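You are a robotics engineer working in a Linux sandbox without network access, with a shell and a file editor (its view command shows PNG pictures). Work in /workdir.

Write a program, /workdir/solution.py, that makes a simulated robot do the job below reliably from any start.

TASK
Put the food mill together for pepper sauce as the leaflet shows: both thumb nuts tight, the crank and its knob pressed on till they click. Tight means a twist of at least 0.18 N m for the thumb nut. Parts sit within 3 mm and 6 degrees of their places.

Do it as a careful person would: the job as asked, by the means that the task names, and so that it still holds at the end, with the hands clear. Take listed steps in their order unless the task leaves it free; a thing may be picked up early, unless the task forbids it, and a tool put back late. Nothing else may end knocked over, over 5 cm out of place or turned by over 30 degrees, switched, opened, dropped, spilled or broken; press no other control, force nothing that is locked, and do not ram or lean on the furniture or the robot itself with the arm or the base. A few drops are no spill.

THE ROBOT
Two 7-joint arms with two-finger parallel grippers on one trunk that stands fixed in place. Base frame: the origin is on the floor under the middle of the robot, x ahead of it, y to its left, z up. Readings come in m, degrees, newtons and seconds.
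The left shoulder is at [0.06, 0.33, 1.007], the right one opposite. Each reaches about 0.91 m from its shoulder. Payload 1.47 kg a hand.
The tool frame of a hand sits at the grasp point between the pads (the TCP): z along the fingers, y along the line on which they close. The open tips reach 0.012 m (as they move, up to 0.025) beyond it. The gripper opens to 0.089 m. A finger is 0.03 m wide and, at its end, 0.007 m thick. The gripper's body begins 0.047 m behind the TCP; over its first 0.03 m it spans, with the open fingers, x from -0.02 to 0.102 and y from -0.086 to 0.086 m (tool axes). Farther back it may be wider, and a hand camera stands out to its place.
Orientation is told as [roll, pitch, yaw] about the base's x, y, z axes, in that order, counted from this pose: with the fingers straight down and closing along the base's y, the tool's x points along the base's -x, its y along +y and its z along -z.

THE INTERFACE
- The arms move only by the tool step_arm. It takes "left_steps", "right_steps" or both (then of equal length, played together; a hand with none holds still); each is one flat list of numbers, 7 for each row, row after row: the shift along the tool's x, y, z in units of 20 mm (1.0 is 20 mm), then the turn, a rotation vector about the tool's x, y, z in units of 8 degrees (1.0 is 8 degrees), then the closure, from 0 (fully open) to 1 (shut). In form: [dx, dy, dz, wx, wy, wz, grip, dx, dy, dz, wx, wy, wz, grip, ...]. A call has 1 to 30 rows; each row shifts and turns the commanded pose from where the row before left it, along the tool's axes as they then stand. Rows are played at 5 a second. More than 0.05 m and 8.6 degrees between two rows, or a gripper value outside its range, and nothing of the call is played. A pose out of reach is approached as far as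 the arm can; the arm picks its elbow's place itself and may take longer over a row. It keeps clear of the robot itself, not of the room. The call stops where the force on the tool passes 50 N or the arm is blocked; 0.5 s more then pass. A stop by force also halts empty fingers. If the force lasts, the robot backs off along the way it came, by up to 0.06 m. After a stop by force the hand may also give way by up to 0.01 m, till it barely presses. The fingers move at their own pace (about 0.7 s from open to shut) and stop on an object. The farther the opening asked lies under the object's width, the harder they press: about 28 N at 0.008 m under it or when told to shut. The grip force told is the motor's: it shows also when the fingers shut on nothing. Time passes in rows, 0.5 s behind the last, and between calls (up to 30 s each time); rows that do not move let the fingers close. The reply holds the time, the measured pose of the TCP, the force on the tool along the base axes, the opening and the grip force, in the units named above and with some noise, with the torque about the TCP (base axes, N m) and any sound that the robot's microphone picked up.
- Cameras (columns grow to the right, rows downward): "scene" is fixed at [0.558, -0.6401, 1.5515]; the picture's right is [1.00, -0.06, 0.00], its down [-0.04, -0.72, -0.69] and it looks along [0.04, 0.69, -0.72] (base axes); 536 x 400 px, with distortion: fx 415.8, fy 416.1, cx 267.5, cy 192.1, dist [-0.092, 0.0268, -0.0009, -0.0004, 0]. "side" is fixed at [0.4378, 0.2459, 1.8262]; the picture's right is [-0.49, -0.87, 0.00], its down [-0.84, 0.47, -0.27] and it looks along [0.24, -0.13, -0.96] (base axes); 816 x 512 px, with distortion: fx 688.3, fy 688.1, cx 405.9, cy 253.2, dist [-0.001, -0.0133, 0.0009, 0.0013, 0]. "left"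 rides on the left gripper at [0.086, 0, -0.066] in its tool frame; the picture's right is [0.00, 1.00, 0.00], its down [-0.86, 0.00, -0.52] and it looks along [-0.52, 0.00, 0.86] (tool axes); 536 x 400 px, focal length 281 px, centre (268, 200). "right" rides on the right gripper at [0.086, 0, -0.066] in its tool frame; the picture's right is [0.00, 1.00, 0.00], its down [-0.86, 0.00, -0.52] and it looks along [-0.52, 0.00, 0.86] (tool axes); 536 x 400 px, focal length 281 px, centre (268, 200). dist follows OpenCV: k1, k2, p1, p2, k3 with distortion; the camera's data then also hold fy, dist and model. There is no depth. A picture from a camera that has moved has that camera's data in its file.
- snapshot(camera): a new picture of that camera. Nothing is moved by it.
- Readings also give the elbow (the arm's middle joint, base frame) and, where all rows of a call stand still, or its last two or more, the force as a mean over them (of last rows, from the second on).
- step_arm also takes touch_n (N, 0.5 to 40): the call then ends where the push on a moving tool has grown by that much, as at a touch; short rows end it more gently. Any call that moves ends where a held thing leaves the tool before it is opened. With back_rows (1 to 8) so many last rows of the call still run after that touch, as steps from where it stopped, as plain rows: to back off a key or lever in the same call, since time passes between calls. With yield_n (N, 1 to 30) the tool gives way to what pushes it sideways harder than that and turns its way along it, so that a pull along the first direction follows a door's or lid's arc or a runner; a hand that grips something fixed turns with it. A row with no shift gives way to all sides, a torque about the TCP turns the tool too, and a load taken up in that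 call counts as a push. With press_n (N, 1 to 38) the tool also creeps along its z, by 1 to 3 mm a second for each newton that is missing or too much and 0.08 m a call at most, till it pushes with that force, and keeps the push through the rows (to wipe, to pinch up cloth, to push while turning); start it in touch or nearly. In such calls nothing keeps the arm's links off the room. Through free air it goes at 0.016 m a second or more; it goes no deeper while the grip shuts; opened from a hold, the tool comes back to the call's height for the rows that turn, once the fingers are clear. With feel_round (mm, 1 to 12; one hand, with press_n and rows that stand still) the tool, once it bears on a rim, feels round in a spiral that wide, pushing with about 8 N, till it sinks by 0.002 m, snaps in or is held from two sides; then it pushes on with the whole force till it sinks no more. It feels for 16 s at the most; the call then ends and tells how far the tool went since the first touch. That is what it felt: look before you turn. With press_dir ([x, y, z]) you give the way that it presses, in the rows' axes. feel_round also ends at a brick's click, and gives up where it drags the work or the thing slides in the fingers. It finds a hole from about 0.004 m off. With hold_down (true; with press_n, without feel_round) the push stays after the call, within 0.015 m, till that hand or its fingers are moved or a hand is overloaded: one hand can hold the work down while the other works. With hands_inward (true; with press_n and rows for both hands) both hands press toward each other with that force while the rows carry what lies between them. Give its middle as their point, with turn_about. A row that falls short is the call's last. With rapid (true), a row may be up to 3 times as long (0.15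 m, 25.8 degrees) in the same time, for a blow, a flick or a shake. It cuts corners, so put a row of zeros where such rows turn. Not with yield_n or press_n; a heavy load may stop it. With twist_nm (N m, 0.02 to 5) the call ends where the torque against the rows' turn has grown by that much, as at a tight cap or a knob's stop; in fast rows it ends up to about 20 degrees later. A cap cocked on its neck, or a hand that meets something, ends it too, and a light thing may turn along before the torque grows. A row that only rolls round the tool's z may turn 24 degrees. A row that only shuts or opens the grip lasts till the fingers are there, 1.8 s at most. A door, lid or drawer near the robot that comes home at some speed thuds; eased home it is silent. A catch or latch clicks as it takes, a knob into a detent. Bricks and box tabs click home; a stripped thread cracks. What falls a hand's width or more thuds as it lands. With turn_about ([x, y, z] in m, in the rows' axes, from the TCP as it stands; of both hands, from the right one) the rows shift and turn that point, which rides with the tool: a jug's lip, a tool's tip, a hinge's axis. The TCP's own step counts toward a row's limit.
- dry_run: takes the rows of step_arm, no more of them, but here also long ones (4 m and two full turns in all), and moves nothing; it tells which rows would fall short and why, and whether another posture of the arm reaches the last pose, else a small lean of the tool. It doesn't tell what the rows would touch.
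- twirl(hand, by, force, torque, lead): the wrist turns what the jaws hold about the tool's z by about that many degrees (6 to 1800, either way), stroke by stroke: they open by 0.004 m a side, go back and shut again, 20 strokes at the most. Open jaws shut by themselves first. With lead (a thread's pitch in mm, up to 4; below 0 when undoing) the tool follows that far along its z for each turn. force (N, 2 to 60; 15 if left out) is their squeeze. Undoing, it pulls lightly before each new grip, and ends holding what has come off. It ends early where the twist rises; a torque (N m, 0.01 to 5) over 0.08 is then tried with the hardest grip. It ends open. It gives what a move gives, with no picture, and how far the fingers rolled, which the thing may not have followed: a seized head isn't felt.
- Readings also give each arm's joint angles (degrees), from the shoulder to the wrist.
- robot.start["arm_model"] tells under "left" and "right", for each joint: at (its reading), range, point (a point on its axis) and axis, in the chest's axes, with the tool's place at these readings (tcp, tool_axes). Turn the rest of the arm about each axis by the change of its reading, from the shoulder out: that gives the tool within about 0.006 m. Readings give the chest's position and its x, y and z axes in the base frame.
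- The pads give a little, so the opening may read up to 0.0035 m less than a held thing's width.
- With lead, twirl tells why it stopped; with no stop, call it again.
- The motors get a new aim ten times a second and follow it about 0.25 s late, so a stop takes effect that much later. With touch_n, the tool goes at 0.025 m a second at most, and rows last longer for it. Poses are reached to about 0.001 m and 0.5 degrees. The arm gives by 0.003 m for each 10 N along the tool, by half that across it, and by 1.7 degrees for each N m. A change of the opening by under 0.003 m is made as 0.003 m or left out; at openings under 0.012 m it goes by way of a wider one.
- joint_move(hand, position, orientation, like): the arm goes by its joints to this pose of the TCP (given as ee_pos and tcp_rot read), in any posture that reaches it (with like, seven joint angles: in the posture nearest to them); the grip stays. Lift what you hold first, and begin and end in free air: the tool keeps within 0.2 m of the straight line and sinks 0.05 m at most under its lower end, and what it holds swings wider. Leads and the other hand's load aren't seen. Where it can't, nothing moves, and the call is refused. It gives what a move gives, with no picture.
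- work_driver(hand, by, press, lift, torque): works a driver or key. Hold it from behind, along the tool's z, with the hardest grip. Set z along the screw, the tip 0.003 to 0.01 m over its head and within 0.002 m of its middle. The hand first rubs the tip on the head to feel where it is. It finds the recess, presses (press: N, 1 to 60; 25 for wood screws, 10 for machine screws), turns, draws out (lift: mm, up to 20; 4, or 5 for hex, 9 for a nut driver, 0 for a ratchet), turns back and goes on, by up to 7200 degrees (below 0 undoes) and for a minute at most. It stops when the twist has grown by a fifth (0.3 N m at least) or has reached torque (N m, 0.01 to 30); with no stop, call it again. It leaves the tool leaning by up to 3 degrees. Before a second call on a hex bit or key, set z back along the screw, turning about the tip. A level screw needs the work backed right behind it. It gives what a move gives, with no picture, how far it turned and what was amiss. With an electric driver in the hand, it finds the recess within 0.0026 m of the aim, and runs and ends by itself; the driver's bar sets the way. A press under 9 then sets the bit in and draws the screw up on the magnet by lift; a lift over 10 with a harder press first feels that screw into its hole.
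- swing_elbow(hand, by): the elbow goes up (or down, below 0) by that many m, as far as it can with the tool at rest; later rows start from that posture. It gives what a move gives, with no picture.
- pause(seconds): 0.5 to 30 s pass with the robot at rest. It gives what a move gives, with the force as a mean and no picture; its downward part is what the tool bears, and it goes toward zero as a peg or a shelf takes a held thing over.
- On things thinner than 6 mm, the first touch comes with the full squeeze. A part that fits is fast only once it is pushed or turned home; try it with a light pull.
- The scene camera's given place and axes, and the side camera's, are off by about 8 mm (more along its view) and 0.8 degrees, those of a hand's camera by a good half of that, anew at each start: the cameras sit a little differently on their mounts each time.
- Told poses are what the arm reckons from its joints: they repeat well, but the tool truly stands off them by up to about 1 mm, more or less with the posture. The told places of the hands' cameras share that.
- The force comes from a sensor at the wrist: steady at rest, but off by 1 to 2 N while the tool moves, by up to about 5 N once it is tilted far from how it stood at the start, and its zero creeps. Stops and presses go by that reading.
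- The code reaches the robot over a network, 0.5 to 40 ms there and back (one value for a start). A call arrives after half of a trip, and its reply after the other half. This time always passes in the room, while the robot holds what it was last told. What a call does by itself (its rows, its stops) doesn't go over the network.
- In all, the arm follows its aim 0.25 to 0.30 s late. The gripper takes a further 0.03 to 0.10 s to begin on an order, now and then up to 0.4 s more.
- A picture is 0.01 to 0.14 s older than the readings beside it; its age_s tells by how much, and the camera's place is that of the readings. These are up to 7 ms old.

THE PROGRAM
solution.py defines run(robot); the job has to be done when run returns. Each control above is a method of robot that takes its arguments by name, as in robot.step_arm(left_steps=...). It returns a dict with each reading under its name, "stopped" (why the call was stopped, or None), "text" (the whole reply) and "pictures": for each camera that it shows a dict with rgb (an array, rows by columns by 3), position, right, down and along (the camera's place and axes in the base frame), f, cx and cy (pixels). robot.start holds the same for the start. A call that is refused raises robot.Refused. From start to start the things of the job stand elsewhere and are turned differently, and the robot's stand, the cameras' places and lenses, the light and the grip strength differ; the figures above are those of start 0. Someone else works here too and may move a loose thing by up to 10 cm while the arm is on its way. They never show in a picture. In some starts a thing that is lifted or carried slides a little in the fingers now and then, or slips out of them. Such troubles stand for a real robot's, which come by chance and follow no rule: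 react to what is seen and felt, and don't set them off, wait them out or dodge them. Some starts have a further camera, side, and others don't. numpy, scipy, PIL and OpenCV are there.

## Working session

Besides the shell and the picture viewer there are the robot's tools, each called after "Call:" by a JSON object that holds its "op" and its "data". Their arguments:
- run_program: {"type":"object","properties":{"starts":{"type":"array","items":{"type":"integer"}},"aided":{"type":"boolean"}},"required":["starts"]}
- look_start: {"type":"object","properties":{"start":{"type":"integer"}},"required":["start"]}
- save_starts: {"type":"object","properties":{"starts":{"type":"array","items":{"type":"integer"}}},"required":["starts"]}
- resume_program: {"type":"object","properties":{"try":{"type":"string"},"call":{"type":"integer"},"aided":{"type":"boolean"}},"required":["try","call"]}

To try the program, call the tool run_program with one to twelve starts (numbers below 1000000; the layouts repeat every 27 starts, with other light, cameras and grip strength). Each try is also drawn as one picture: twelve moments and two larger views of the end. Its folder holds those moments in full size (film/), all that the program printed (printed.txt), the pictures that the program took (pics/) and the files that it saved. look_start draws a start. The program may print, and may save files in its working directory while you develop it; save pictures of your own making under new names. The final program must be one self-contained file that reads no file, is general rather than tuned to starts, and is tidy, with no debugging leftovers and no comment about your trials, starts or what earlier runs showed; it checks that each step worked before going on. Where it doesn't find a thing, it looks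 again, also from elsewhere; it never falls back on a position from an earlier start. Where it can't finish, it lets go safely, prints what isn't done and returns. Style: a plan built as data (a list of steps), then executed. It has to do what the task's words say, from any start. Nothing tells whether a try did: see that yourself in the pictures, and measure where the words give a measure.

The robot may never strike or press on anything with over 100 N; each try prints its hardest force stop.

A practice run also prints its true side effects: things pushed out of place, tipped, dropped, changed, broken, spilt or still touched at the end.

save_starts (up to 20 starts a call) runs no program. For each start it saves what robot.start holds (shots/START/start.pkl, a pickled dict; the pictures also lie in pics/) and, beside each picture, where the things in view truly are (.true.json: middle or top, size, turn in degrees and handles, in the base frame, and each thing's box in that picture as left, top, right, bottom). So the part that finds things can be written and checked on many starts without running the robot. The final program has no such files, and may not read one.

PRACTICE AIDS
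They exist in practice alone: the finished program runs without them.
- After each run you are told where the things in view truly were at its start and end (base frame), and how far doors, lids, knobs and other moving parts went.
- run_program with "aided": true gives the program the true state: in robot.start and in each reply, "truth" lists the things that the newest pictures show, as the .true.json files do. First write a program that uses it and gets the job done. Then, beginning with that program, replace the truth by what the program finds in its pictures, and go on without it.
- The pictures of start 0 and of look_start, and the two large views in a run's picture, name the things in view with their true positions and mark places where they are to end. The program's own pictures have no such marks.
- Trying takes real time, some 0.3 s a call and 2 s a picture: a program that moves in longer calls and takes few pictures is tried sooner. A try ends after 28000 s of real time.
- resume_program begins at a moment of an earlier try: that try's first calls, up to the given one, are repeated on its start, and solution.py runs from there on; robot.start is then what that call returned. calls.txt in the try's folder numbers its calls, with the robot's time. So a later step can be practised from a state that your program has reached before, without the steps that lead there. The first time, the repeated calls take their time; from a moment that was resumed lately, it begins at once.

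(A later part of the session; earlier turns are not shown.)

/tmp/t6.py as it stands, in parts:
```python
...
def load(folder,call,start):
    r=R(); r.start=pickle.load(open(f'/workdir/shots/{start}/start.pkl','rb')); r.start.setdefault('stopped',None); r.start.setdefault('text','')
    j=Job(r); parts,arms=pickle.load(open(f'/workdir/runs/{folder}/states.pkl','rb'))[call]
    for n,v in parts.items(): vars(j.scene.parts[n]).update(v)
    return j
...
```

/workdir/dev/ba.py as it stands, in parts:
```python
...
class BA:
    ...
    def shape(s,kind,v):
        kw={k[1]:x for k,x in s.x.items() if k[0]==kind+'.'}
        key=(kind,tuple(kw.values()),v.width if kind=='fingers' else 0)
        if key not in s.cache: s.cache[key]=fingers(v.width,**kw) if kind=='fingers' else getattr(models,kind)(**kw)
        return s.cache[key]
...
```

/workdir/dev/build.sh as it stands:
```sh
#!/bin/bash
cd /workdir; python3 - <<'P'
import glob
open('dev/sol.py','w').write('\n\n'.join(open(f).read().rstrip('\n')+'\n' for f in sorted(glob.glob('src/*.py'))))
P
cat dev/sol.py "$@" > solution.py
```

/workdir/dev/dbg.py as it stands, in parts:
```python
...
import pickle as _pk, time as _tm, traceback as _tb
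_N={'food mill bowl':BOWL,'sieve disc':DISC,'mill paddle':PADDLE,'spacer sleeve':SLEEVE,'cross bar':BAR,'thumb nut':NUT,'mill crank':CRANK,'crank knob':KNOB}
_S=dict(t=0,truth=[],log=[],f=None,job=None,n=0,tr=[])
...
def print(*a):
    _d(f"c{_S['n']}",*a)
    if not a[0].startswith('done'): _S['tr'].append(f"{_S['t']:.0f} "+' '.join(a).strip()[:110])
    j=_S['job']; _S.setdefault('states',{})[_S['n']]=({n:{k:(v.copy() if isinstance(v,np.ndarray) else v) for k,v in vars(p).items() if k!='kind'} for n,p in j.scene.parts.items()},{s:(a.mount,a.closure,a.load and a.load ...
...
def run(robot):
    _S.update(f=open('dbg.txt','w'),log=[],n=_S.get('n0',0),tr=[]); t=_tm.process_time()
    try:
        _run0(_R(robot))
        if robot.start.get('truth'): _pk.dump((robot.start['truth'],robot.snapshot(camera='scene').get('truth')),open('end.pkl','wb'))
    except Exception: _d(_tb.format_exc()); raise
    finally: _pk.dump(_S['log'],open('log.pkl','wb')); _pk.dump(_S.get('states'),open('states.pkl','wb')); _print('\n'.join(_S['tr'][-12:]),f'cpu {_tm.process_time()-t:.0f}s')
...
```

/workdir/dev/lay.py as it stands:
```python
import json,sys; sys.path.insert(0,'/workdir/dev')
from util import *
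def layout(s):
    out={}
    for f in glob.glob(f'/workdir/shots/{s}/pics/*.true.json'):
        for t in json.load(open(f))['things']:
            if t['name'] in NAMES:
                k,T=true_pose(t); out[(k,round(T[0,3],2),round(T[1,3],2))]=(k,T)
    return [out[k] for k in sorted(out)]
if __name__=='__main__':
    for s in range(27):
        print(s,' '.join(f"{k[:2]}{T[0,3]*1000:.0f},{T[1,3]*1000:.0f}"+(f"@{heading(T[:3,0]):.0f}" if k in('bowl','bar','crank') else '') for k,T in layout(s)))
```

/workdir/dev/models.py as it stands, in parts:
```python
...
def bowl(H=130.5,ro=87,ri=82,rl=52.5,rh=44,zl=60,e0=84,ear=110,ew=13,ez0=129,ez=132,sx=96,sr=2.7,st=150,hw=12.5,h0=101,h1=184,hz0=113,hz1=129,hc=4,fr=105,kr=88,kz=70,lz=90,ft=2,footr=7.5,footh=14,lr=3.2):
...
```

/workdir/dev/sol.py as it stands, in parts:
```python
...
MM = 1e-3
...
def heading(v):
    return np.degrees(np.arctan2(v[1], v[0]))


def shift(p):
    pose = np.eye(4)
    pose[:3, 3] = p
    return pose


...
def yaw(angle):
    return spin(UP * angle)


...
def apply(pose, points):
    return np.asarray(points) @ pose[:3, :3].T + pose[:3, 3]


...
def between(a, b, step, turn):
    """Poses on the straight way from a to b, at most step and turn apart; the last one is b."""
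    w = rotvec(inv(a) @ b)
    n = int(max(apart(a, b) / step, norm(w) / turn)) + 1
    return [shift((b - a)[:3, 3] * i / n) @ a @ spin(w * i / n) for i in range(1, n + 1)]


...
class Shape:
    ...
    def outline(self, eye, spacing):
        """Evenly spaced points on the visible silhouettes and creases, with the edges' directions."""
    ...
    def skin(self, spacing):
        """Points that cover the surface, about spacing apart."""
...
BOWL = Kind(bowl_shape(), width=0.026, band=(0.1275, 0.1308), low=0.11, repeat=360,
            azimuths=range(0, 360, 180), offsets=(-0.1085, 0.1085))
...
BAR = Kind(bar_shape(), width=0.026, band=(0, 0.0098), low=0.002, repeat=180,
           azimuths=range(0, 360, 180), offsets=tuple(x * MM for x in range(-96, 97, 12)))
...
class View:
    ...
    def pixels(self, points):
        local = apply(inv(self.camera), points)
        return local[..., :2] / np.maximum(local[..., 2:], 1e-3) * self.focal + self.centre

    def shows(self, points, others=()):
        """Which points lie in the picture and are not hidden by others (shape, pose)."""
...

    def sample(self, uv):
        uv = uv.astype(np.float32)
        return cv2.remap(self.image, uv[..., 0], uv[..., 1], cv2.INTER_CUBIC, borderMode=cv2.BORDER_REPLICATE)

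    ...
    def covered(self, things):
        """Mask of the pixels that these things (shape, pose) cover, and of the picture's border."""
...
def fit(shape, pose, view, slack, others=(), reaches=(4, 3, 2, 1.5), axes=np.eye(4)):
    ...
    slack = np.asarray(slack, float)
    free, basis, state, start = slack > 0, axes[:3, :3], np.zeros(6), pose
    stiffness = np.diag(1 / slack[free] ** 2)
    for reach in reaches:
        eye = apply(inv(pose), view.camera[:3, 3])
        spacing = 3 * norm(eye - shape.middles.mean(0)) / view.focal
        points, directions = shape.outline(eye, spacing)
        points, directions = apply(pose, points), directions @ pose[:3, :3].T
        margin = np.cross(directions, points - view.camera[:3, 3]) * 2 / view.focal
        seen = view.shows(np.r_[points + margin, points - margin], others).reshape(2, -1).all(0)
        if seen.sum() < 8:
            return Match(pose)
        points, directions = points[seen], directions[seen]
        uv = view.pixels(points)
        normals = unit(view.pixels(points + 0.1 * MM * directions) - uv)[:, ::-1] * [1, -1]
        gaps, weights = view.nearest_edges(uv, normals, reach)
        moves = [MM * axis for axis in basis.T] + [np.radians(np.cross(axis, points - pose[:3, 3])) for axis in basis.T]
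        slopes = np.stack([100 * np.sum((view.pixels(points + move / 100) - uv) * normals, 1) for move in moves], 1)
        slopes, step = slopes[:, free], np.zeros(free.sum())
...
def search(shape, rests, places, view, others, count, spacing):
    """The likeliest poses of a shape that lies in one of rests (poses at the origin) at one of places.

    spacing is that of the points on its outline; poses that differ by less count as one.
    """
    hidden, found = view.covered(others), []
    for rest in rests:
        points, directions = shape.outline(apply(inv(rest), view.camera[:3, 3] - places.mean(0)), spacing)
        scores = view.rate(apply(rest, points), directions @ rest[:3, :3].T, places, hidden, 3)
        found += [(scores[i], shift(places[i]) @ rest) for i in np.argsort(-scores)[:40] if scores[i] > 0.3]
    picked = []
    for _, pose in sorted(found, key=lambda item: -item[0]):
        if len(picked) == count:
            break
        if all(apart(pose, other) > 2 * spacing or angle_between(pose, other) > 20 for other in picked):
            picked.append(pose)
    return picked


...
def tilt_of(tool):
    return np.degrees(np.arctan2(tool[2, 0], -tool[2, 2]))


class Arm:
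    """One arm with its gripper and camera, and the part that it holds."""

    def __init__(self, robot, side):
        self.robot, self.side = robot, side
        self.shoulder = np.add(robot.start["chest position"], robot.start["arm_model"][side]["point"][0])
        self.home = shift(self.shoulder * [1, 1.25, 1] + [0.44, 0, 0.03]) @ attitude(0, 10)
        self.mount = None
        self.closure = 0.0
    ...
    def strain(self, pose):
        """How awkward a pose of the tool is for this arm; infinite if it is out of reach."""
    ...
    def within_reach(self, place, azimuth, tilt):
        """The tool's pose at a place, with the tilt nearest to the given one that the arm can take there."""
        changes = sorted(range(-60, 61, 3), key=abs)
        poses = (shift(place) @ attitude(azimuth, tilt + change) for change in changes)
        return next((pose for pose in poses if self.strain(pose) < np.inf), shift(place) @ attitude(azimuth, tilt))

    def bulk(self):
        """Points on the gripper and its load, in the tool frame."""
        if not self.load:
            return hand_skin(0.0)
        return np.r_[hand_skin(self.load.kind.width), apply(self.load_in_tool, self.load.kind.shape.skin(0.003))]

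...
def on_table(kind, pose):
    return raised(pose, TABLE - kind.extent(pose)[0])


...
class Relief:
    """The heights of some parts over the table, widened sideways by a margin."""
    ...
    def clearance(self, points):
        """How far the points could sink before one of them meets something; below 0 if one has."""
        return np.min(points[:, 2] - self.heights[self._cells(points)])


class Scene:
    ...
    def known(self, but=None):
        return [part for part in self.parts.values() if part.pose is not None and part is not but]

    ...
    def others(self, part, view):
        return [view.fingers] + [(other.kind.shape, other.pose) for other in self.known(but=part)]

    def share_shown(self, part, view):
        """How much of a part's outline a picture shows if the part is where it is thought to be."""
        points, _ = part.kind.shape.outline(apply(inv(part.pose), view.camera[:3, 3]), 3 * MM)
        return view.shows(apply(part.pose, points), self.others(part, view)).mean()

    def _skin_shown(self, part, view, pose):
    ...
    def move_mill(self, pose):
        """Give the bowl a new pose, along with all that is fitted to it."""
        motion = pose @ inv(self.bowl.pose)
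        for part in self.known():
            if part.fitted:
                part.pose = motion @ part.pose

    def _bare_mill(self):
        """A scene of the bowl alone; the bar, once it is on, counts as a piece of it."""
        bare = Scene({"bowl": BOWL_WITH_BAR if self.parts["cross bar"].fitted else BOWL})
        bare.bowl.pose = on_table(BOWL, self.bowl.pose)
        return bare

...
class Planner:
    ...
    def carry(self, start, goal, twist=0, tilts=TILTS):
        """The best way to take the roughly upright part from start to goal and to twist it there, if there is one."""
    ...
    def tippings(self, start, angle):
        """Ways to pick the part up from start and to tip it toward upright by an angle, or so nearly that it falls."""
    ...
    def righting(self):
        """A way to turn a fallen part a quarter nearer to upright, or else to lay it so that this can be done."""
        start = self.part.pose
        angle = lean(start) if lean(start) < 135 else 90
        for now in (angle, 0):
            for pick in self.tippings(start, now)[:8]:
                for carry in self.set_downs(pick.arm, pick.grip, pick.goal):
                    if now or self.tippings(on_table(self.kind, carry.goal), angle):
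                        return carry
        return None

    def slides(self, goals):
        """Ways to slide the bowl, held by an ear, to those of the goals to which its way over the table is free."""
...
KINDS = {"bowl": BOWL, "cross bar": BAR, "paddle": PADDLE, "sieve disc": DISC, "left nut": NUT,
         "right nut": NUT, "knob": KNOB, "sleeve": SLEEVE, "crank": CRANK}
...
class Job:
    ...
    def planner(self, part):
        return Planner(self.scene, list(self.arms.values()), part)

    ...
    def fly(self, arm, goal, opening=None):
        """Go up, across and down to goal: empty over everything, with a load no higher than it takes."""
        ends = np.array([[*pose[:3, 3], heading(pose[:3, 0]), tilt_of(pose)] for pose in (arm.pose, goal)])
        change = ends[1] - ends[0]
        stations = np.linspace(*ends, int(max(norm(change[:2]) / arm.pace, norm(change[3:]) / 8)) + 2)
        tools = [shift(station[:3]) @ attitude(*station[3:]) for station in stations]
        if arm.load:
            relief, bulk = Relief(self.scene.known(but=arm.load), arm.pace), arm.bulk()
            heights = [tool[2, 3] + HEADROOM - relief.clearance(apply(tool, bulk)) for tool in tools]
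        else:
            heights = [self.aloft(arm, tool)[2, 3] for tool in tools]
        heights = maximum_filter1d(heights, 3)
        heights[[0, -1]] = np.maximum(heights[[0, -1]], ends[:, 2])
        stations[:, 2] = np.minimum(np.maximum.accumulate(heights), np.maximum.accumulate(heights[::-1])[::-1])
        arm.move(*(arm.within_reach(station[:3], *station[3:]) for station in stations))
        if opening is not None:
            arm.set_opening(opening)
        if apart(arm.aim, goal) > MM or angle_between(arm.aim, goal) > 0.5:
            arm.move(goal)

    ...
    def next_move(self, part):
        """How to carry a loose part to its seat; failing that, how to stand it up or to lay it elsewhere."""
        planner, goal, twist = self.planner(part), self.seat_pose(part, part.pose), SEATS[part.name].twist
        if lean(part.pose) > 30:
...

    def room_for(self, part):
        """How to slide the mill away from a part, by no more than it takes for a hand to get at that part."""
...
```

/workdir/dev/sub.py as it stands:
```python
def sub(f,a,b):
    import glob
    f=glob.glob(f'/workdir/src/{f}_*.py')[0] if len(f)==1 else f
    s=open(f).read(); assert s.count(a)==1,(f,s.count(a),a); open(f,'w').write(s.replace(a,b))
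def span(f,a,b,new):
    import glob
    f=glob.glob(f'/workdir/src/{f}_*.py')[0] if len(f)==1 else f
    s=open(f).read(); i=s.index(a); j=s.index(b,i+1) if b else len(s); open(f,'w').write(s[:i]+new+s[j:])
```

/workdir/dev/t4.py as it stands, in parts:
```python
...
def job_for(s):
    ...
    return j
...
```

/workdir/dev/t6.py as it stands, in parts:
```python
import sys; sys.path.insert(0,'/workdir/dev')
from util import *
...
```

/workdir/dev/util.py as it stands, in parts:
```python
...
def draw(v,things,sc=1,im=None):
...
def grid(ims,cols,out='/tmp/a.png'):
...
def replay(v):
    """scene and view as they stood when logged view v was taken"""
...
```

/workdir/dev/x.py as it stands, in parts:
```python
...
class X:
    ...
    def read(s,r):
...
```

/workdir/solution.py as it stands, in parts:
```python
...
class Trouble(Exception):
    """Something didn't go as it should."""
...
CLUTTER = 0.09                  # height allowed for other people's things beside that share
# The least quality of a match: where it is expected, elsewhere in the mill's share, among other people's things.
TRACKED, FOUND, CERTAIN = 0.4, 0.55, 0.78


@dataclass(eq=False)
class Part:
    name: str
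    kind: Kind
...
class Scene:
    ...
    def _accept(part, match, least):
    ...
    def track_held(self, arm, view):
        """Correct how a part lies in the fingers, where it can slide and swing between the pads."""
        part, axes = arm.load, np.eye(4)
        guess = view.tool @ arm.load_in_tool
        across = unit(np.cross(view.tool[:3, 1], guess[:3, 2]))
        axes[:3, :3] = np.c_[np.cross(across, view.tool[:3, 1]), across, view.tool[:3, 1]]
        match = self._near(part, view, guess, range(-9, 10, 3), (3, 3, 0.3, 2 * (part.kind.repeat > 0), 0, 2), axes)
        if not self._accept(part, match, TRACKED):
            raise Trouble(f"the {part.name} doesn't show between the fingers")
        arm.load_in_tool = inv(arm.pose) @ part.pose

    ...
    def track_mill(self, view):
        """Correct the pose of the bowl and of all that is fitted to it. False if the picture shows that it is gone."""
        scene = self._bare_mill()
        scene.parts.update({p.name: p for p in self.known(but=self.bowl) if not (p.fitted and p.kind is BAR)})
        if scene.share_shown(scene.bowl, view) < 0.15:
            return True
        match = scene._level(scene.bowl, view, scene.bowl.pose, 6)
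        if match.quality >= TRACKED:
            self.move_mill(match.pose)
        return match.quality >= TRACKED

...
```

```bash
cd /workdir && (cd dev && timeout 500 python3 t5.py 25 1 "right nut" crank sleeve knob 2>&1 | tail -8 | cut -c1-200) ; python3 - <<'E'
import sys; sys.path.insert(0,'/workdir/dev')
from sub import *
sub('c','''class Arm:''','''def route(a, b, pace):
    """Rows of x, y, z, azimuth and tilt that lead the tool from one pose to another."""
    ends = np.array([[*pose[:3, 3], heading(pose[:3, 0]), tilt_of(pose)] for pose in (a, b)])
    change = ends[1] - ends[0]
    return np.linspace(*ends, int(max(norm(change[:2]) / pace, norm(change[3:]) / 8)) + 2)


class Arm:''')
sub('c','''    def bulk(self):''','''    def can_pass(self, a, b):
        """Whether all of the route between two poses is within reach."""
        return all(self.strain(self.within_reach(row[:3], *row[3:])) < np.inf for row in route(a, b, self.pace))

    def bulk(self):''')
span('f','''        ends = np.array([[*pose[:3, 3]''','''        tools = [shift(station''','''        stations = route(arm.pose, goal, arm.pace)
''')
sub('f','ends[:, 2])','stations[[0, -1], 2])')
sub('e','''                    if now or self.tippings(on_table(self.kind, carry.goal), angle):
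                        return carry
''','''                    passable = pick.arm.can_pass(start @ pick.grip, carry.goal @ pick.grip)
                    if passable and (now or self.tippings(on_table(self.kind, carry.goal), angle)):
                        return carry
''')
E
bash dev/build.sh dev/dbg.py; cat dev/t5.py
```

```text
ok 3 knob 180 0 [ 0.69 -0.07] [  0 -17] l55>-35:L90 r10>10:L86 r-5>60:L21 1s
ok 20 crank 90 -178 [ 0.59 -0.06] [ -7 -17] r-10>-10:L90 r55>-35:L0 1s
ok 7 knob 180 0 [0.76 0.01] [  4 -10] slidel[-3  3] r55>-35:L90 r55>55:L86 r-5>60:L21 7s
ok 7 sleeve 0 0 [0.63 0.21] [-9 10] 0s
ok 15 crank 180 0 [ 0.71 -0.03] [  6 -13] slidel[-3  3] l15>15:L180 r-30>60:L90 r20>20:L90 r-5>60:L25 7s
ok 26 sleeve 90 -129 [0.73 0.37] [ 6 27] l35>-35:L20 0s
ok 17 crank 90 6 [0.71 0.04] [ 2 -5] slider[-3 12] l10>10:L90 l-5>60:L25 6s
Counter({'ok': 25})
"""Monte Carlo: can a fallen part be got at?  t5.py n seed"""
from t4 import *
import collections
rng=np.random.default_rng(int(sys.argv[2])); order=[s.arguments[0] for s in PLAN if s.action is Job.put]; C=collections.Counter()
for k in range(int(sys.argv[1])):
    s=rng.integers(27); name=rng.choice(sys.argv[3:] or ['sleeve','left nut','right nut','crank','knob']); j=job_for(s); j.mill_place=j.scene.bowl.pose
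    for n in order[:order.index(name)]:
        p=j.scene.parts[n]; p.pose=j.seat_pose(p,p.pose); p.fitted=True
    p=j.scene.parts[name]; kind=p.kind; a,b=p.pose[:3,3].copy(),j.scene.bowl.pose[:3,3]
    rests=[(0,0),*kind.tumbles]; tip,side=rests[rng.integers(len(rests))]
    low=np.concatenate([apply(o.pose,o.kind.shape.skin(.004)) for o in j.scene.known(but=p)]); low=low[low[:,2]<TABLE+.03]
    while True:
        place=a+(b-a)*rng.uniform(0,.7)+rng.normal(size=3)*[.06,.06,0]
        pose=on_table(kind,shift(place)@yaw(rng.uniform(0,360))@spin([0,tip,0])@yaw(-side)); P=apply(pose,kind.shape.skin(.006))
        if P[:,0].min()>.51 and P[:,0].max()<.88 and norm(P[:,None,:2]-low[None,:,:2],axis=2).min()>.003: break
    p.pose=pose; p.strayed=True; out=[]; t=time.time(); res='LOOP'
    for _ in range(8):
        c=j.next_move(p)
        if not c:
            try: c=j.room_for(p)
            except Trouble: res='FAIL'; break
            out.append(f"slide{c.arm.side[0]}{np.round((c.goal-j.scene.bowl.pose)[:2,3]*100).astype(int)}"); j.scene.move_mill(c.goal); continue
        if not c.detour: res='ok'; break
        out.append(f"{c.arm.side[0]}{tilt_of(p.pose@c.grip):.0f}>{tilt_of(c.goal@c.grip):.0f}:L{lean(c.goal):.0f}"); p.pose=settled(kind,c.goal)
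    if res=='ok' and any('slide' in o for o in out):
        p.pose=c.goal; p.fitted=True
        if not list(j.planner(j.scene.bowl).slides([j.mill_place])): out.append('NOBACK')
    C[res]+=1
    print(res,s,name,tip,f"{heading(pose[:3,2]) if 0<tip<180 else 0:.0f}",np.round(place[:2],2),np.round((place-b)[:2]*100).astype(int),*out,f'{time.time()-t:.0f}s',flush=True)
print(C)
```

```bash
cd /workdir/dev && time timeout 550 python3 t5.py 25 1 "right nut" crank sleeve knob 2>&1 | tail -8 | cut -c1-200
```

```text
ok 3 knob 180 0 [ 0.69 -0.07] [  0 -17] l55>-35:L90 r20>20:L86 r-5>60:L21 1s
ok 20 crank 90 -178 [ 0.59 -0.06] [ -7 -17] r-10>-10:L90 r55>-35:L0 1s
ok 7 knob 180 0 [0.76 0.01] [  4 -10] slidel[-3  3] r55>-35:L90 r40>40:L86 r-5>60:L21 7s
ok 7 sleeve 0 0 [0.63 0.21] [-9 10] 0s
ok 15 crank 180 0 [ 0.71 -0.03] [  6 -13] slidel[-3  3] l15>15:L180 r-30>60:L90 r20>20:L90 r-5>60:L25 6s
ok 26 sleeve 90 -129 [0.73 0.37] [ 6 27] l35>-35:L20 0s
ok 17 crank 90 6 [0.71 0.04] [ 2 -5] slider[-3 12] l10>10:L90 l-5>60:L25 5s
Counter({'ok': 25})
real	0m39.642s
user	0m39.188s
sys	0m0.371s
```

```bash
cd /workdir/dev && nproc && (for i in 1 2 3 4; do OMP_NUM_THREADS=1 timeout 540 python3 t5.py 45 1$i "right nut" "left nut" crank crank sleeve knob paddle "cross bar" "sieve disc" > /tmp/mc$i.txt 2>&1 & done; wait); cat /tmp/mc?.txt | grep -vE '^ok' | cut -c1-160; cat /tmp/mc?.txt | grep NOBACK | cut -c1-160
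```

```text
2
FAIL 2 right nut 90 -122 [ 0.76 -0.23] [ 10 -33] 6s
FAIL 9 paddle 110 23 [0.68 0.18] [-1  8] 1s
FAIL 2 cross bar 0 0 [0.72 0.05] [ 6 -5] 1s
FAIL 16 knob 157 -79 [ 0.79 -0.08] [ 15 -17] 2s
Counter({'ok': 41, 'FAIL': 4})
FAIL 25 crank 90 -144 [ 0.74 -0.1 ] [  6 -19] 12s
FAIL 1 crank 90 -89 [ 0.8  -0.05] [ 11 -14] 12s
Counter({'ok': 43, 'FAIL': 2})
FAIL 17 paddle 110 174 [0.7  0.14] [0 4] 1s
FAIL 6 left nut 90 -109 [ 0.69 -0.1 ] [  4 -20] 6s
Counter({'ok': 43, 'FAIL': 2})
FAIL 4 cross bar 0 0 [0.71 0.1 ] [ 5 -1] 2s
FAIL 11 cross bar 0 0 [0.7  0.14] [6 4] 1s
FAIL 13 paddle 110 -109 [0.64 0.21] [ 0 11] 2s
FAIL 2 left nut 180 0 [0.73 0.1 ] [7 0] 20s
FAIL 0 cross bar 0 0 [0.65 0.08] [-4 -2] 0s
Counter({'ok': 40, 'FAIL': 5})
```

```bash
cd /workdir/dev && cat t4.py | head -30; cat > t7.py <<'E'
"""bowl moved by up to 10 cm before the disc goes in"""
from t4 import *
import collections
rng=np.random.default_rng(int(sys.argv[2])); C=collections.Counter()
for k in range(int(sys.argv[1])):
    s=rng.integers(27); j=job_for(s); sc=j.scene; j.mill_place=sc.bowl.pose; loose=Relief(sc.known(but=sc.bowl),0.004)
    while True:
        d=apply(yaw(rng.uniform(0,360)),[rng.uniform(.04,.1),0,0]); pose=shift(d)@sc.bowl.pose@yaw(rng.uniform(-10,10))
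        P=np.concatenate([apply(q,BOWL.shape.skin(.006)) for q in between(sc.bowl.pose,pose,.01,5)])
        if P[:,0].min()>.52 and loose.clearance(P)>-.001: break
    sc.move_mill(pose); p=sc.parts['sieve disc']; out=[]
    if not j.next_move(p):
        try: c=j.room_for(p); sc.move_mill(c.goal); out.append('room')
        except Trouble: out.append('NODISC')
    if not list(j.planner(sc.bowl).slides([j.mill_place])): out.append('NOBACK')
    C[' '.join(out)]+=1
    if out: print(s,np.round(d[:2]*100),np.round(pose[:2,3],2),*out)
print(C)
E
timeout 500 python3 t7.py 80 1; cd ..; for f in $(grep -l "bowl isn't where" runs/02*/dbg.txt); do echo $f $(grep -m1 "spot bowl" $f | cut -c1-60); grep "track_mill\|spot_mill" $f | grep -o "at\[[0-9 -]*\] yaw[-0-9]*" | head -2 | tr '\n' ' '; python3 - $f <<'E'
import pickle,sys
log=pickle.load(open(sys.argv[1].replace('dbg.txt','log.pkl'),'rb')); last=None
for e in log[:30]:
    b=[t for t in e['truth'] or [] if t['name']=='food mill bowl']
    if b and (last is None or abs(b[0]['centre'][0]-last[0])+abs(b[0]['centre'][1]-last[1])>.006): last=b[0]['centre']; print('  ',e['tag'],last,b[0]['yaw'])
E
done
```

```text
# offline planner check on all layouts
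from lay import *
import types
def job_for(s):
    robot=types.SimpleNamespace(start=pickle.load(open(f'/workdir/shots/{s}/start.pkl','rb'))); j=Job(robot); L=layout(s)
    nuts=sorted([T for k,T in L if k=='nut'],key=lambda p:norm(p[:3,3]-j.arms['left'].shoulder))
    for n,p in j.scene.parts.items(): p.pose=nuts[n=='right nut'] if 'nut' in n else next(T for k,T in L if k in n)
    return j
def d(arm,T): return f"{heading(T[:3,0]):.0f}"
if __name__=='__main__':
  for s in map(int,sys.argv[1:]) if sys.argv[1:] else range(27):
    j=job_for(s); out=[]; t=time.time()
    for st in PLAN[1:-2]:
        part=j.scene.parts[st.arguments[0]]; pl=j.planner(part)
        try:
            if st.action is Job.put:
                seat=SEATS[part.name]; goal=j.seat_pose(part,part.pose); c=pl.carry(part.pose,goal,seat.twist); r=''
                if not c: c=pl.relay(goal,seat.twist); part.pose=c.goal; r=f'RELAY{c.arm.side[0]}'; c=pl.carry(part.pose,goal,seat.twist)
                out.append(f"{r}{c.arm.side[0]}{tilt_of(c.grip):.0f}:{d(c.arm,part.pose@c.grip)}>{d(c.arm,c.goal@c.grip)}"+(f"o{apply(c.grip,[0,0,.017])[0]*1000:.0f}c{c.cost:.0f}" if part.kind is BAR else '')); part.pose=c.goal; part.fitted=True
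            elif st.action is Job.tighten: a,t_,az,n=pl.strokes(); out.append(f"[{a.side[0]}{t_},{n}]")
            elif st.action is Job.press: a,T=pl.push(); out.append(f"({a.side[0]}{tilt_of(T):.0f},{d(a,T)})")
        except (Trouble,AttributeError) as e: out.append('FAIL')
    print(s,*out,f'{time.time()-t:.0f}s')
22 [ 5. -1.] [0.78 0.07] NOBACK
24 [ 6. -5.] [0.8  0.05] NOBACK
7 [6. 8.] [0.78 0.19] NOBACK
20 [-5.  8.] [0.61 0.18] NODISC
17 [9. 4.] [0.79 0.13] NOBACK
Counter({'': 75, 'NOBACK': 4, 'NODISC': 1})
runs/022_start19/dbg.txt 23 v4 spot bowl q0.86/0.99 e[-0.5 0.0 -0.3] a0.0 11.0s
at[663 90 740] yaw-83 at[663 90 740] yaw-83    11s c5 [0.712, 0.096, 0.815] -83.0
runs/023_start17/dbg.txt 25 v4 spot bowl q0.81/0.98 e[0.7 -0.1 -0.0] a0.0 11.7s
at[696 93 741] yaw-90 at[697 94 740] yaw-90    12s c5 [0.745, 0.093, 0.815] -90.0
runs/023_start23/dbg.txt 24 v4 spot bowl q0.91/1.00 e[-1.6 -0.9 -0.8] a0.3 12.2s
at[660 93 739] yaw-83 at[660 93 740] yaw-83    11s c5 [0.71, 0.1, 0.815] -83.0
runs/023_start7/dbg.txt 23 v4 spot bowl q0.88/0.96 e[0.3 -1.3 -0.1] a0.1 11.7s
at[718 107 740] yaw-88 at[718 108 740] yaw-88    10s c5 [0.766, 0.111, 0.815] -88.0
runs/024_start50/dbg.txt 23 v4 spot bowl q0.89/1.00 e[-0.8 -1.7 -0.8] a0.0 13.4s
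at[661 92 739] yaw-83 at[661 93 740] yaw-83    10s c5 [0.71, 0.1, 0.815] -83.0
runs/024_start51/dbg.txt 23 v4 spot bowl q0.87/0.95 e[-1.1 -0.4 -0.2] a0.4 13.6s
at[739 101 740] yaw-91 at[739 101 740] yaw-91    11s c5 [0.788, 0.101, 0.815] -91.0
runs/026_start2/dbg.txt 23 v4 spot bowl q0.88/0.98 e[-0.7 -0.1 -0.4] a-0.1 14.3s
   11s c5 [0.709, 0.099, 0.815] -91.0
runs/028_start55/dbg.txt 23 v4 spot bowl q0.90/0.99 e[0.6 -0.7 -0.7] a0.4 15.1s
at[688 93 739] yaw-89 at[689 94 740] yaw-89    11s c5 [0.737, 0.095, 0.815] -89.0
```

```bash
cd /workdir; for f in $(grep -l "bowl isn't where" runs/02*/dbg.txt); do echo $f; grep -B4 "bowl isn't where" $f | grep -v "^--" | cut -c1-110; done; cat > /tmp/t3.py <<'E'
import sys; sys.path.insert(0,'/workdir/dev')
from util import *
import re
ims=[]
for f in sorted(glob.glob('/workdir/runs/02[2-9]*/dbg.txt')):
    hits=re.findall(r'v(\d+) track_mill bowl q0\.[0-3]',open(f).read())
    if not hits: continue
    log=pickle.load(open(f.replace('dbg.txt','log.pkl'),'rb'))
    for i in hits[:1]:
        sc,v=replay(log[int(i)]); b=sc._bare_mill().bowl; im=draw(v,[]); 
        p,_=b.kind.shape.outline(apply(inv(b.pose),v.camera[:3,3]),.003); p=apply(b.pose,p); p=p[v.shows(p,[o for o in sc.others(sc.bowl,v) if not(o[0] is BAR.shape and sc.parts['cross bar'].fitted)])]
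        for q in v.pixels(p): cv2.circle(im,tuple(int(x) for x in np.round(q*16)),12,(0,255,0),-1,cv2.LINE_AA,4)
        cv2.putText(im,f.split('/')[-2]+' '+i,(4,14),0,.5,(0,255,255),1); ims.append(im)
grid(ims,3)
E
python3 /tmp/t3.py
```

```text
runs/022_start19/dbg.txt
73   v9 spot bowl q0.14/0.61 e[-104.6 -111.2 -0.3] a140.7 3.1s
73   v9 spot_mill bowl q0.14/0.61 e[-104.6 -111.2 -0.3] a140.7 3.1s
80   v10 spot bowl q0.68/0.81 e[-1.0 0.2 -0.1] a0.1 2.6s
80   v10 spot_mill bowl q0.68/0.81 e[-1.0 0.2 -0.1] a0.1 2.6s
80 c32   trouble: the bowl isn't where it was
121   v16 spot bowl q0.48/0.50 e[-0.6 -0.1 -0.2] a0.1 2.9s
121   v16 spot_mill bowl q0.48/0.50 e[-0.6 -0.1 -0.2] a0.1 2.9s
128   v17 spot bowl q0.70/0.82 e[-0.9 0.0 -0.2] a0.1 2.7s
128   v17 spot_mill bowl q0.70/0.82 e[-0.9 0.0 -0.2] a0.1 2.7s
128 c58   trouble: the bowl isn't where it was
167   v23 spot bowl q0.47/0.50 e[-0.6 0.1 -0.2] a0.1 3.5s
167   v23 spot_mill bowl q0.47/0.50 e[-0.6 0.1 -0.2] a0.1 3.5s
174   v24 spot bowl q0.68/0.80 e[-0.9 0.1 -0.1] a0.1 3.3s
174   v24 spot_mill bowl q0.68/0.80 e[-0.9 0.1 -0.1] a0.1 3.3s
174 c82   trouble: the bowl isn't where it was
215   v30 spot bowl q0.16/0.61 e[-106.4 -112.5 -0.3] a143.4 3.1s
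215   v30 spot_mill bowl q0.16/0.61 e[-106.4 -112.5 -0.3] a143.4 3.1s
222   v31 spot bowl q0.70/0.81 e[-0.8 0.1 -0.1] a-0.0 3.0s
222   v31 spot_mill bowl q0.70/0.81 e[-0.8 0.1 -0.1] a-0.0 3.0s
222 c107   trouble: the bowl isn't where it was
runs/023_start17/dbg.txt
83   v10 spot bowl q0.46/0.74 e[0.5 0.5 -0.5] a0.1 3.3s
83   v10 spot_mill bowl q0.46/0.74 e[0.5 0.5 -0.5] a0.1 3.3s
88   v11 spot bowl q0.68/0.74 e[0.7 0.2 -0.1] a-0.0 3.6s
88   v11 spot_mill bowl q0.68/0.74 e[0.7 0.2 -0.1] a-0.0 3.6s
88 c34   trouble: the bowl isn't where it was
runs/023_start23/dbg.txt
84   v10 spot bowl q0.50/0.47 e[-2.2 -1.4 -0.3] a0.1 3.2s
84   v10 spot_mill bowl q0.50/0.47 e[-2.2 -1.4 -0.3] a0.1 3.2s
90   v11 spot bowl q0.72/0.82 e[-1.9 -0.7 -1.1] a0.3 4.0s
90   v11 spot_mill bowl q0.72/0.82 e[-1.9 -0.7 -1.1] a0.3 4.0s
90 c38   trouble: the bowl isn't where it was
runs/023_start7/dbg.txt
71   v8 track_held sieve disc q0.71/0.56 e[1.0 -0.9 -0.9] 0.1s
71   v8 track_mill bowl q0.00/0.00  0.1s
76   v9 spot bowl q0.62/0.53 e[-0.2 -1.4 -0.3] a0.1 3.3s
76   v9 spot_mill bowl q0.62/0.53 e[-0.2 -1.4 -0.3] a0.1 3.3s
76 c30   trouble: the bowl isn't where it was
runs/024_start50/dbg.txt
78   v9 spot bowl q0.53/0.48 e[-0.7 -2.6 -0.3] a0.0 3.8s
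78   v9 spot_mill bowl q0.53/0.48 e[-0.7 -2.6 -0.3] a0.0 3.8s
85   v10 spot bowl q0.72/0.83 e[-0.9 -1.6 -0.8] a0.3 3.2s
85   v10 spot_mill bowl q0.72/0.83 e[-0.9 -1.6 -0.8] a0.3 3.2s
85 c32   trouble: the bowl isn't where it was
runs/024_start51/dbg.txt
74   v8 track_held sieve disc q0.55/0.74 e[-0.5 0.4 -1.3] 0.2s
74   v8 track_mill bowl q0.00/0.00  0.2s
80   v9 spot bowl q0.61/0.63 e[-1.0 -0.6 -0.2] a0.3 4.0s
80   v9 spot_mill bowl q0.61/0.63 e[-1.0 -0.6 -0.2] a0.3 4.0s
80 c30   trouble: the bowl isn't where it was
runs/026_start2/dbg.txt
83   v9 spot bowl q0.51/0.48 e[-1.3 -0.6 -0.3] a-0.2 3.5s
83   v9 spot_mill bowl q0.51/0.48 e[-1.3 -0.6 -0.3] a-0.2 3.5s
90   v10 spot bowl q0.75/0.88 e[-0.7 -0.0 -0.2] a-0.0 3.3s
90   v10 spot_mill bowl q0.75/0.88 e[-0.7 -0.0 -0.2] a-0.0 3.3s
90 c33   trouble: the bowl isn't where it was
runs/028_start55/dbg.txt
77   v8 track_held sieve disc q0.63/0.67 e[1.1 -0.1 -1.8] 0.2s
77   v8 track_mill bowl q0.07/0.17 e[-3.6 10.3 -0.3] a0.4 0.2s
81   v9 spot bowl q0.58/0.63 e[-0.4 -1.4 -0.5] a0.5 4.2s
81   v9 spot_mill bowl q0.58/0.63 e[-0.4 -1.4 -0.5] a0.5 4.2s
81 c30   trouble: the bowl isn't where it was
```

View /tmp/a.png

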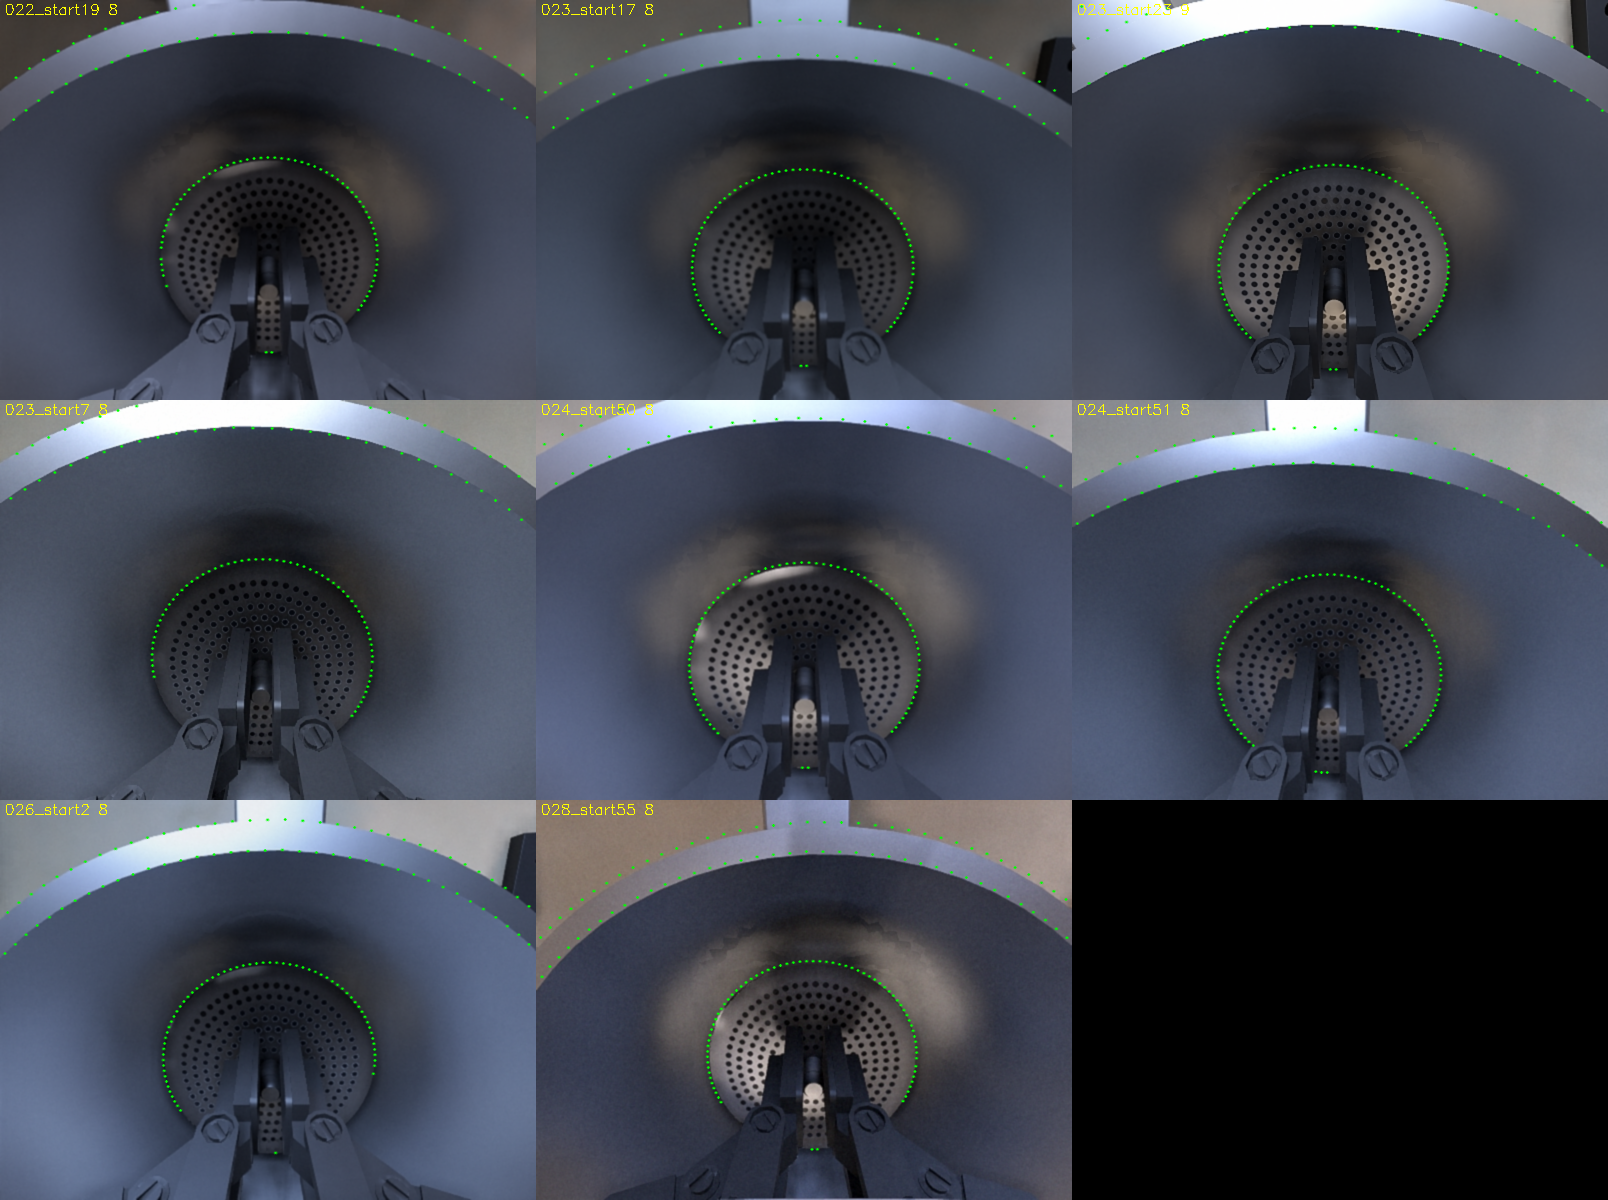

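```bash
cd /workdir && python3 - <<'E'
import sys; sys.path.insert(0,'/workdir/dev')
from sub import *
sub('b','''        margin = np.cross(directions, points - view.camera[:3, 3]) * 2 / view.focal
        seen = view.shows(np.r_[points + margin, points - margin], others).reshape(2, -1).all(0)
''','''        seen = view.shows_edges(points, directions, others)
''')
sub('b','''    def sample(self, uv):''','''    def shows_edges(self, points, directions, others):
        """Which points on edges show with some room to either side."""
        margin = np.cross(directions, points - self.camera[:3, 3]) * 2 / self.focal
        return self.shows(np.r_[points + margin, points - margin], others).reshape(2, -1).all(0)

    def sample(self, uv):''')
sub('d','''        points, _ = part.kind.shape.outline(apply(inv(part.pose), view.camera[:3, 3]), 3 * MM)
        return view.shows(apply(part.pose, points), self.others(part, view)).mean()
''','''        pose = part.pose
        points, directions = part.kind.shape.outline(apply(inv(pose), view.camera[:3, 3]), 3 * MM)
        return view.shows_edges(apply(pose, points), directions @ pose[:3, :3].T, self.others(part, view)).mean()
''')
sub('b','''    hidden, found = view.covered(others), []
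    for rest in rests:''','''    hidden, found = view.covered(others), []
    for rest in rests if len(places) else ():''')
E
bash dev/build.sh dev/dbg.py; cat > /tmp/t3.py <<'E'
import sys; sys.path.insert(0,'/workdir/dev')
from util import *
import re,collections
Q=collections.defaultdict(list); S=[]
inv_={'bowl':'food mill bowl','sieve disc':'sieve disc','paddle':'mill paddle','sleeve':'spacer sleeve','cross bar':'cross bar','left nut':'thumb nut','right nut':'thumb nut','crank':'mill crank','knob':'crank knob'}
for f in sorted(glob.glob('/workdir/runs/02[2-9]*/dbg.txt')):
    txt=open(f).read(); log=pickle.load(open(f.replace('dbg.txt','log.pkl'),'rb')); run=f.split('/')[-2]
    for i,k,n,q in re.findall(r'v(\d+) (track_\w+) (.*?) q([\d.]+)/',txt): Q[k,n.split()[-1]].append((float(q),run[1:].replace('start',''),int(i)))
    for i,n,q in re.findall(r'v(\d+) track_loose (.*?) q(0\.[0-3]\d)/',txt):
        e=log[int(i)]; p=e['parts'][n][0]; c=KINDS[n].shape.corners; mid=apply(p,(c.min(0)+c.max(0))/2)
        d=[norm(mid-t['centre']) for t in e['truth'] if t['name']==inv_[n]]
        if d and min(d)<.012: print('false loose',run,i,n,q,min(d))
    for i in re.findall(r'v(\d+) track_held sieve',txt):
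        e=log[int(i)]
        if e['pose'][2,3]<.86: sc,v=replay(e); sc.parts['sieve disc'].pose=e['pose']@e['load'][1]; S.append(sc.share_shown(sc.bowl,v))
print('share with the disc down',np.sort(S)[[0,-3,-2,-1]])
for k,v in sorted(Q.items()): print(k,len(v),[x for x in sorted(v) if x[0]>=.25][:4])
E
python3 /tmp/t3.py | tr -d "'"
```

```text
false loose 023_start4 114 knob 0.27 0.006764851483243716
false loose 023_start4 120 knob 0.31 0.006715052293425185
false loose 023_start4 126 knob 0.27 0.006613978793829372
false loose 023_start4 139 knob 0.23 0.00618553150137227
false loose 023_start4 145 knob 0.22 0.0070750692647958595
false loose 023_start4 151 knob 0.28 0.006844125280298645
false loose 023_start4 157 knob 0.28 0.00682912918207501
false loose 023_start4 163 knob 0.26 0.006207346233751887
false loose 025_start1 47 sieve disc 0.28 0.011290935876523987
share with the disc down [0.04 0.18 0.18 0.2 ]
(track_fitted, bar) 42 [(0.55, 28_58, 26), (0.62, 23_17, 38), (0.65, 24_53, 24), (0.69, 24_52, 31)]
(track_fitted, crank) 156 [(0.53, 28_65, 86), (0.58, 24_53, 73), (0.61, 23_17, 115), (0.61, 23_41, 75)]
(track_fitted, disc) 46 [(0.59, 24_53, 9), (0.69, 26_1, 9), (0.69, 26_2, 16), (0.7, 23_17, 23)]
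(track_fitted, knob) 110 [(0.53, 24_49, 84), (0.55, 24_51, 94), (0.55, 28_59, 98), (0.55, 28_59, 100)]
(track_fitted, nut) 1124 [(0.62, 23_41, 64), (0.65, 23_41, 68), (0.67, 23_17, 44), (0.69, 28_62, 44)]
(track_fitted, paddle) 42 [(0.68, 24_53, 14), (0.7, 22_20, 14), (0.72, 23_12, 14), (0.76, 23_24, 14)]
(track_fitted, sleeve) 45 [(0.78, 24_46, 19), (0.8, 28_58, 19), (0.82, 27_10, 23), (0.84, 28_64, 25)]
(track_held, bar) 131 [(0.59, 28_58, 25), (0.61, 28_65, 29), (0.62, 28_58, 23), (0.65, 23_17, 37)]
(track_held, crank) 111 [(0.58, 24_53, 72), (0.59, 24_53, 70), (0.59, 24_53, 71), (0.59, 28_59, 71)]
(track_held, disc) 171 [(0.47, 23_17, 20), (0.48, 23_17, 21), (0.49, 24_53, 8), (0.51, 23_17, 6)]
(track_held, knob) 125 [(0.62, 24_45, 83), (0.67, 22_21, 91), (0.67, 24_46, 77), (0.67, 28_65, 88)]
(track_held, nut) 234 [(0.62, 28_55, 44), (0.66, 22_19, 66), (0.66, 22_19, 68), (0.66, 28_58, 47)]
(track_held, paddle) 126 [(0.7, 22_20, 13), (0.79, 22_20, 11), (0.79, 24_52, 14), (0.79, 28_63, 11)]
(track_held, sleeve) 135 [(0.71, 23_17, 30), (0.71, 24_52, 17), (0.74, 23_12, 18), (0.74, 24_52, 18)]
(track_loose, bar) 60 [(0.56, 27_12, 41), (0.83, 27_12, 48), (0.84, 28_58, 20), (0.85, 24_43, 30)]
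(track_loose, crank) 56 [(0.43, 23_17, 111), (0.49, 22_21, 55), (0.5, 24_53, 69), (0.56, 28_58, 66)]
(track_loose, disc) 145 [(0.25, 25_2, 53), (0.28, 25_1, 47), (0.31, 25_5, 11), (0.34, 25_1, 41)]
(track_loose, knob) 62 [(0.26, 23_4, 163), (0.27, 23_4, 114), (0.27, 23_4, 126), (0.28, 23_4, 151)]
(track_loose, nut) 102 [(0.5, 28_65, 59), (0.61, 28_65, 58), (0.7, 28_55, 38), (0.74, 28_55, 40)]
(track_loose, paddle) 65 [(0.6, 26_10, 16), (0.61, 26_6, 14), (0.61, 27_10, 12), (0.62, 23_40, 11)]
(track_loose, sleeve) 158 [(0.84, 22_20, 130), (0.84, 22_21, 21), (0.85, 22_20, 22), (0.85, 22_20, 46)]
(track_mill, bowl) 2679 [(0.46, 24_47, 54), (0.46, 28_58, 49), (0.47, 22_21, 53), (0.47, 28_60, 8)]
```

```bash
cd /workdir && python3 - <<'E'
import glob,re,collections,numpy as np
D=collections.defaultdict(list)
for f in sorted(glob.glob('/workdir/runs/02[348]*/dbg.txt')):
    step='?'; k=0
    for l in open(f):
        if 'done:' in l: step=l.split('done:')[1].strip()[:22]; k=0
        m=re.search(r'track_mill bowl q([\d.]+)/([\d.]+)',l)
        if 'track_mill' in l: k+=1
        if m: D[step,min(k,4) if step.startswith('find') else 0].append((float(m[1]),float(m[2])))
for k,v in D.items(): v=np.array(v); print('after',k,len(v),'q',np.percentile(v[:,0],[0,10,50]),'shown',np.percentile(v[:,1],[0,10,50,100]))
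E
```

```text
after ('find the parts', 1) 36 q [0.69  0.725 0.78 ] shown [0.6  0.61 0.63 0.66]
after ('find the parts', 2) 36 q [0.66  0.72  0.785] shown [0.59  0.605 0.63  0.68 ]
after ('find the parts', 4) 51 q [0.58 0.65 0.73] shown [0.11 0.28 0.4  0.65]
after ('put the sieve disc int', 0) 144 q [0.68 0.74 0.8 ] shown [0.46 0.5  0.58 0.64]
after ('put the paddle on the ', 0) 144 q [0.58 0.71 0.8 ] shown [0.27 0.36 0.57 0.64]
after ('put the sleeve on the ', 0) 149 q [0.61  0.718 0.8  ] shown [0.32 0.36 0.45 0.74]
after ('put the cross bar on', 0) 144 q [0.57 0.66 0.76] shown [0.31  0.35  0.455 0.67 ]
after ('start the left thumb n', 0) 516 q [0.53 0.64 0.72] shown [0.33 0.38 0.41 0.71]
after ('tighten the left thumb', 0) 144 q [0.46  0.613 0.72 ] shown [0.27 0.37 0.43 0.6 ]
after ('start the right thumb ', 0) 674 q [0.5   0.603 0.74 ] shown [0.23 0.32 0.41 0.64]
after ('tighten the right thum', 0) 148 q [0.62 0.7  0.76] shown [0.45 0.54 0.59 0.66]
after ('put the crank on the s', 0) 36 q [0.64 0.7  0.76] shown [0.55  0.57  0.595 0.67 ]
after ('press the crank till i', 0) 158 q [0.66  0.7   0.785] shown [0.49 0.54 0.58 0.69]
after ('put the knob on the cr', 0) 35 q [0.73  0.774 0.82 ] shown [0.53 0.56 0.61 0.66]
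after ('press the knob till it', 0) 38 q [0.69  0.734 0.8  ] shown [0.58 0.59 0.6  0.7 ]
after ('find the parts', 3) 28 q [0.    0.    0.615] shown [0.   0.   0.12 0.17]
```

```bash
cd /workdir && python3 - <<'E'
import sys; sys.path.insert(0,'/workdir/dev')
from sub import *
sub('d','scene.share_shown(scene.bowl, view) < 0.15','scene.share_shown(scene.bowl, view) < 0.22')
sub('d','''# The least quality of a match: where it is expected, elsewhere in the mill's share, among other people's things.
TRACKED, FOUND, CERTAIN = 0.4, 0.55, 0.78
''','''
# The least quality of a match:
HELD = 0.3          # between the fingers, which also feel the part
TRACKED = 0.4       # where the part is expected
FOUND = 0.55        # elsewhere in the mill's share
CERTAIN = 0.78      # among other people's things
''')
sub('d','''        if not self._accept(part, match, TRACKED):
            raise Trouble(f"the {part.name} doesn't show between''','''        if not self._accept(part, match, HELD):
            raise Trouble(f"the {part.name} doesn't show between''')
E
bash dev/build.sh; awk 'length>120{print FILENAME": "FNR": "$0}' src/*.py; python3 -m pyflakes solution.py 2>&1 | head; grep -nE "start [0-9]|trial|debug|truth|open\(|pickle" solution.py; python3 - <<'E'
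import ast,re
src=open('/workdir/solution.py').read()
for n in ast.walk(ast.parse(src)):
    names=[n.name] if isinstance(n,(ast.FunctionDef,ast.ClassDef)) else [n.id] if isinstance(n,ast.Name) and isinstance(n.ctx,ast.Store) else []
    for x in names:
        if len(re.findall(r'\b'+x+r'\b',src))<2: print('unused',x)
E
```

```text
src/d_scene.py: 144:         matches = [fit(part.kind.shape, guess, view, slack, others, (8, 6, 4, 4, 3, 2, 1.5), guess) for guess in guesses]
python3.13: No module named pyflakes
```

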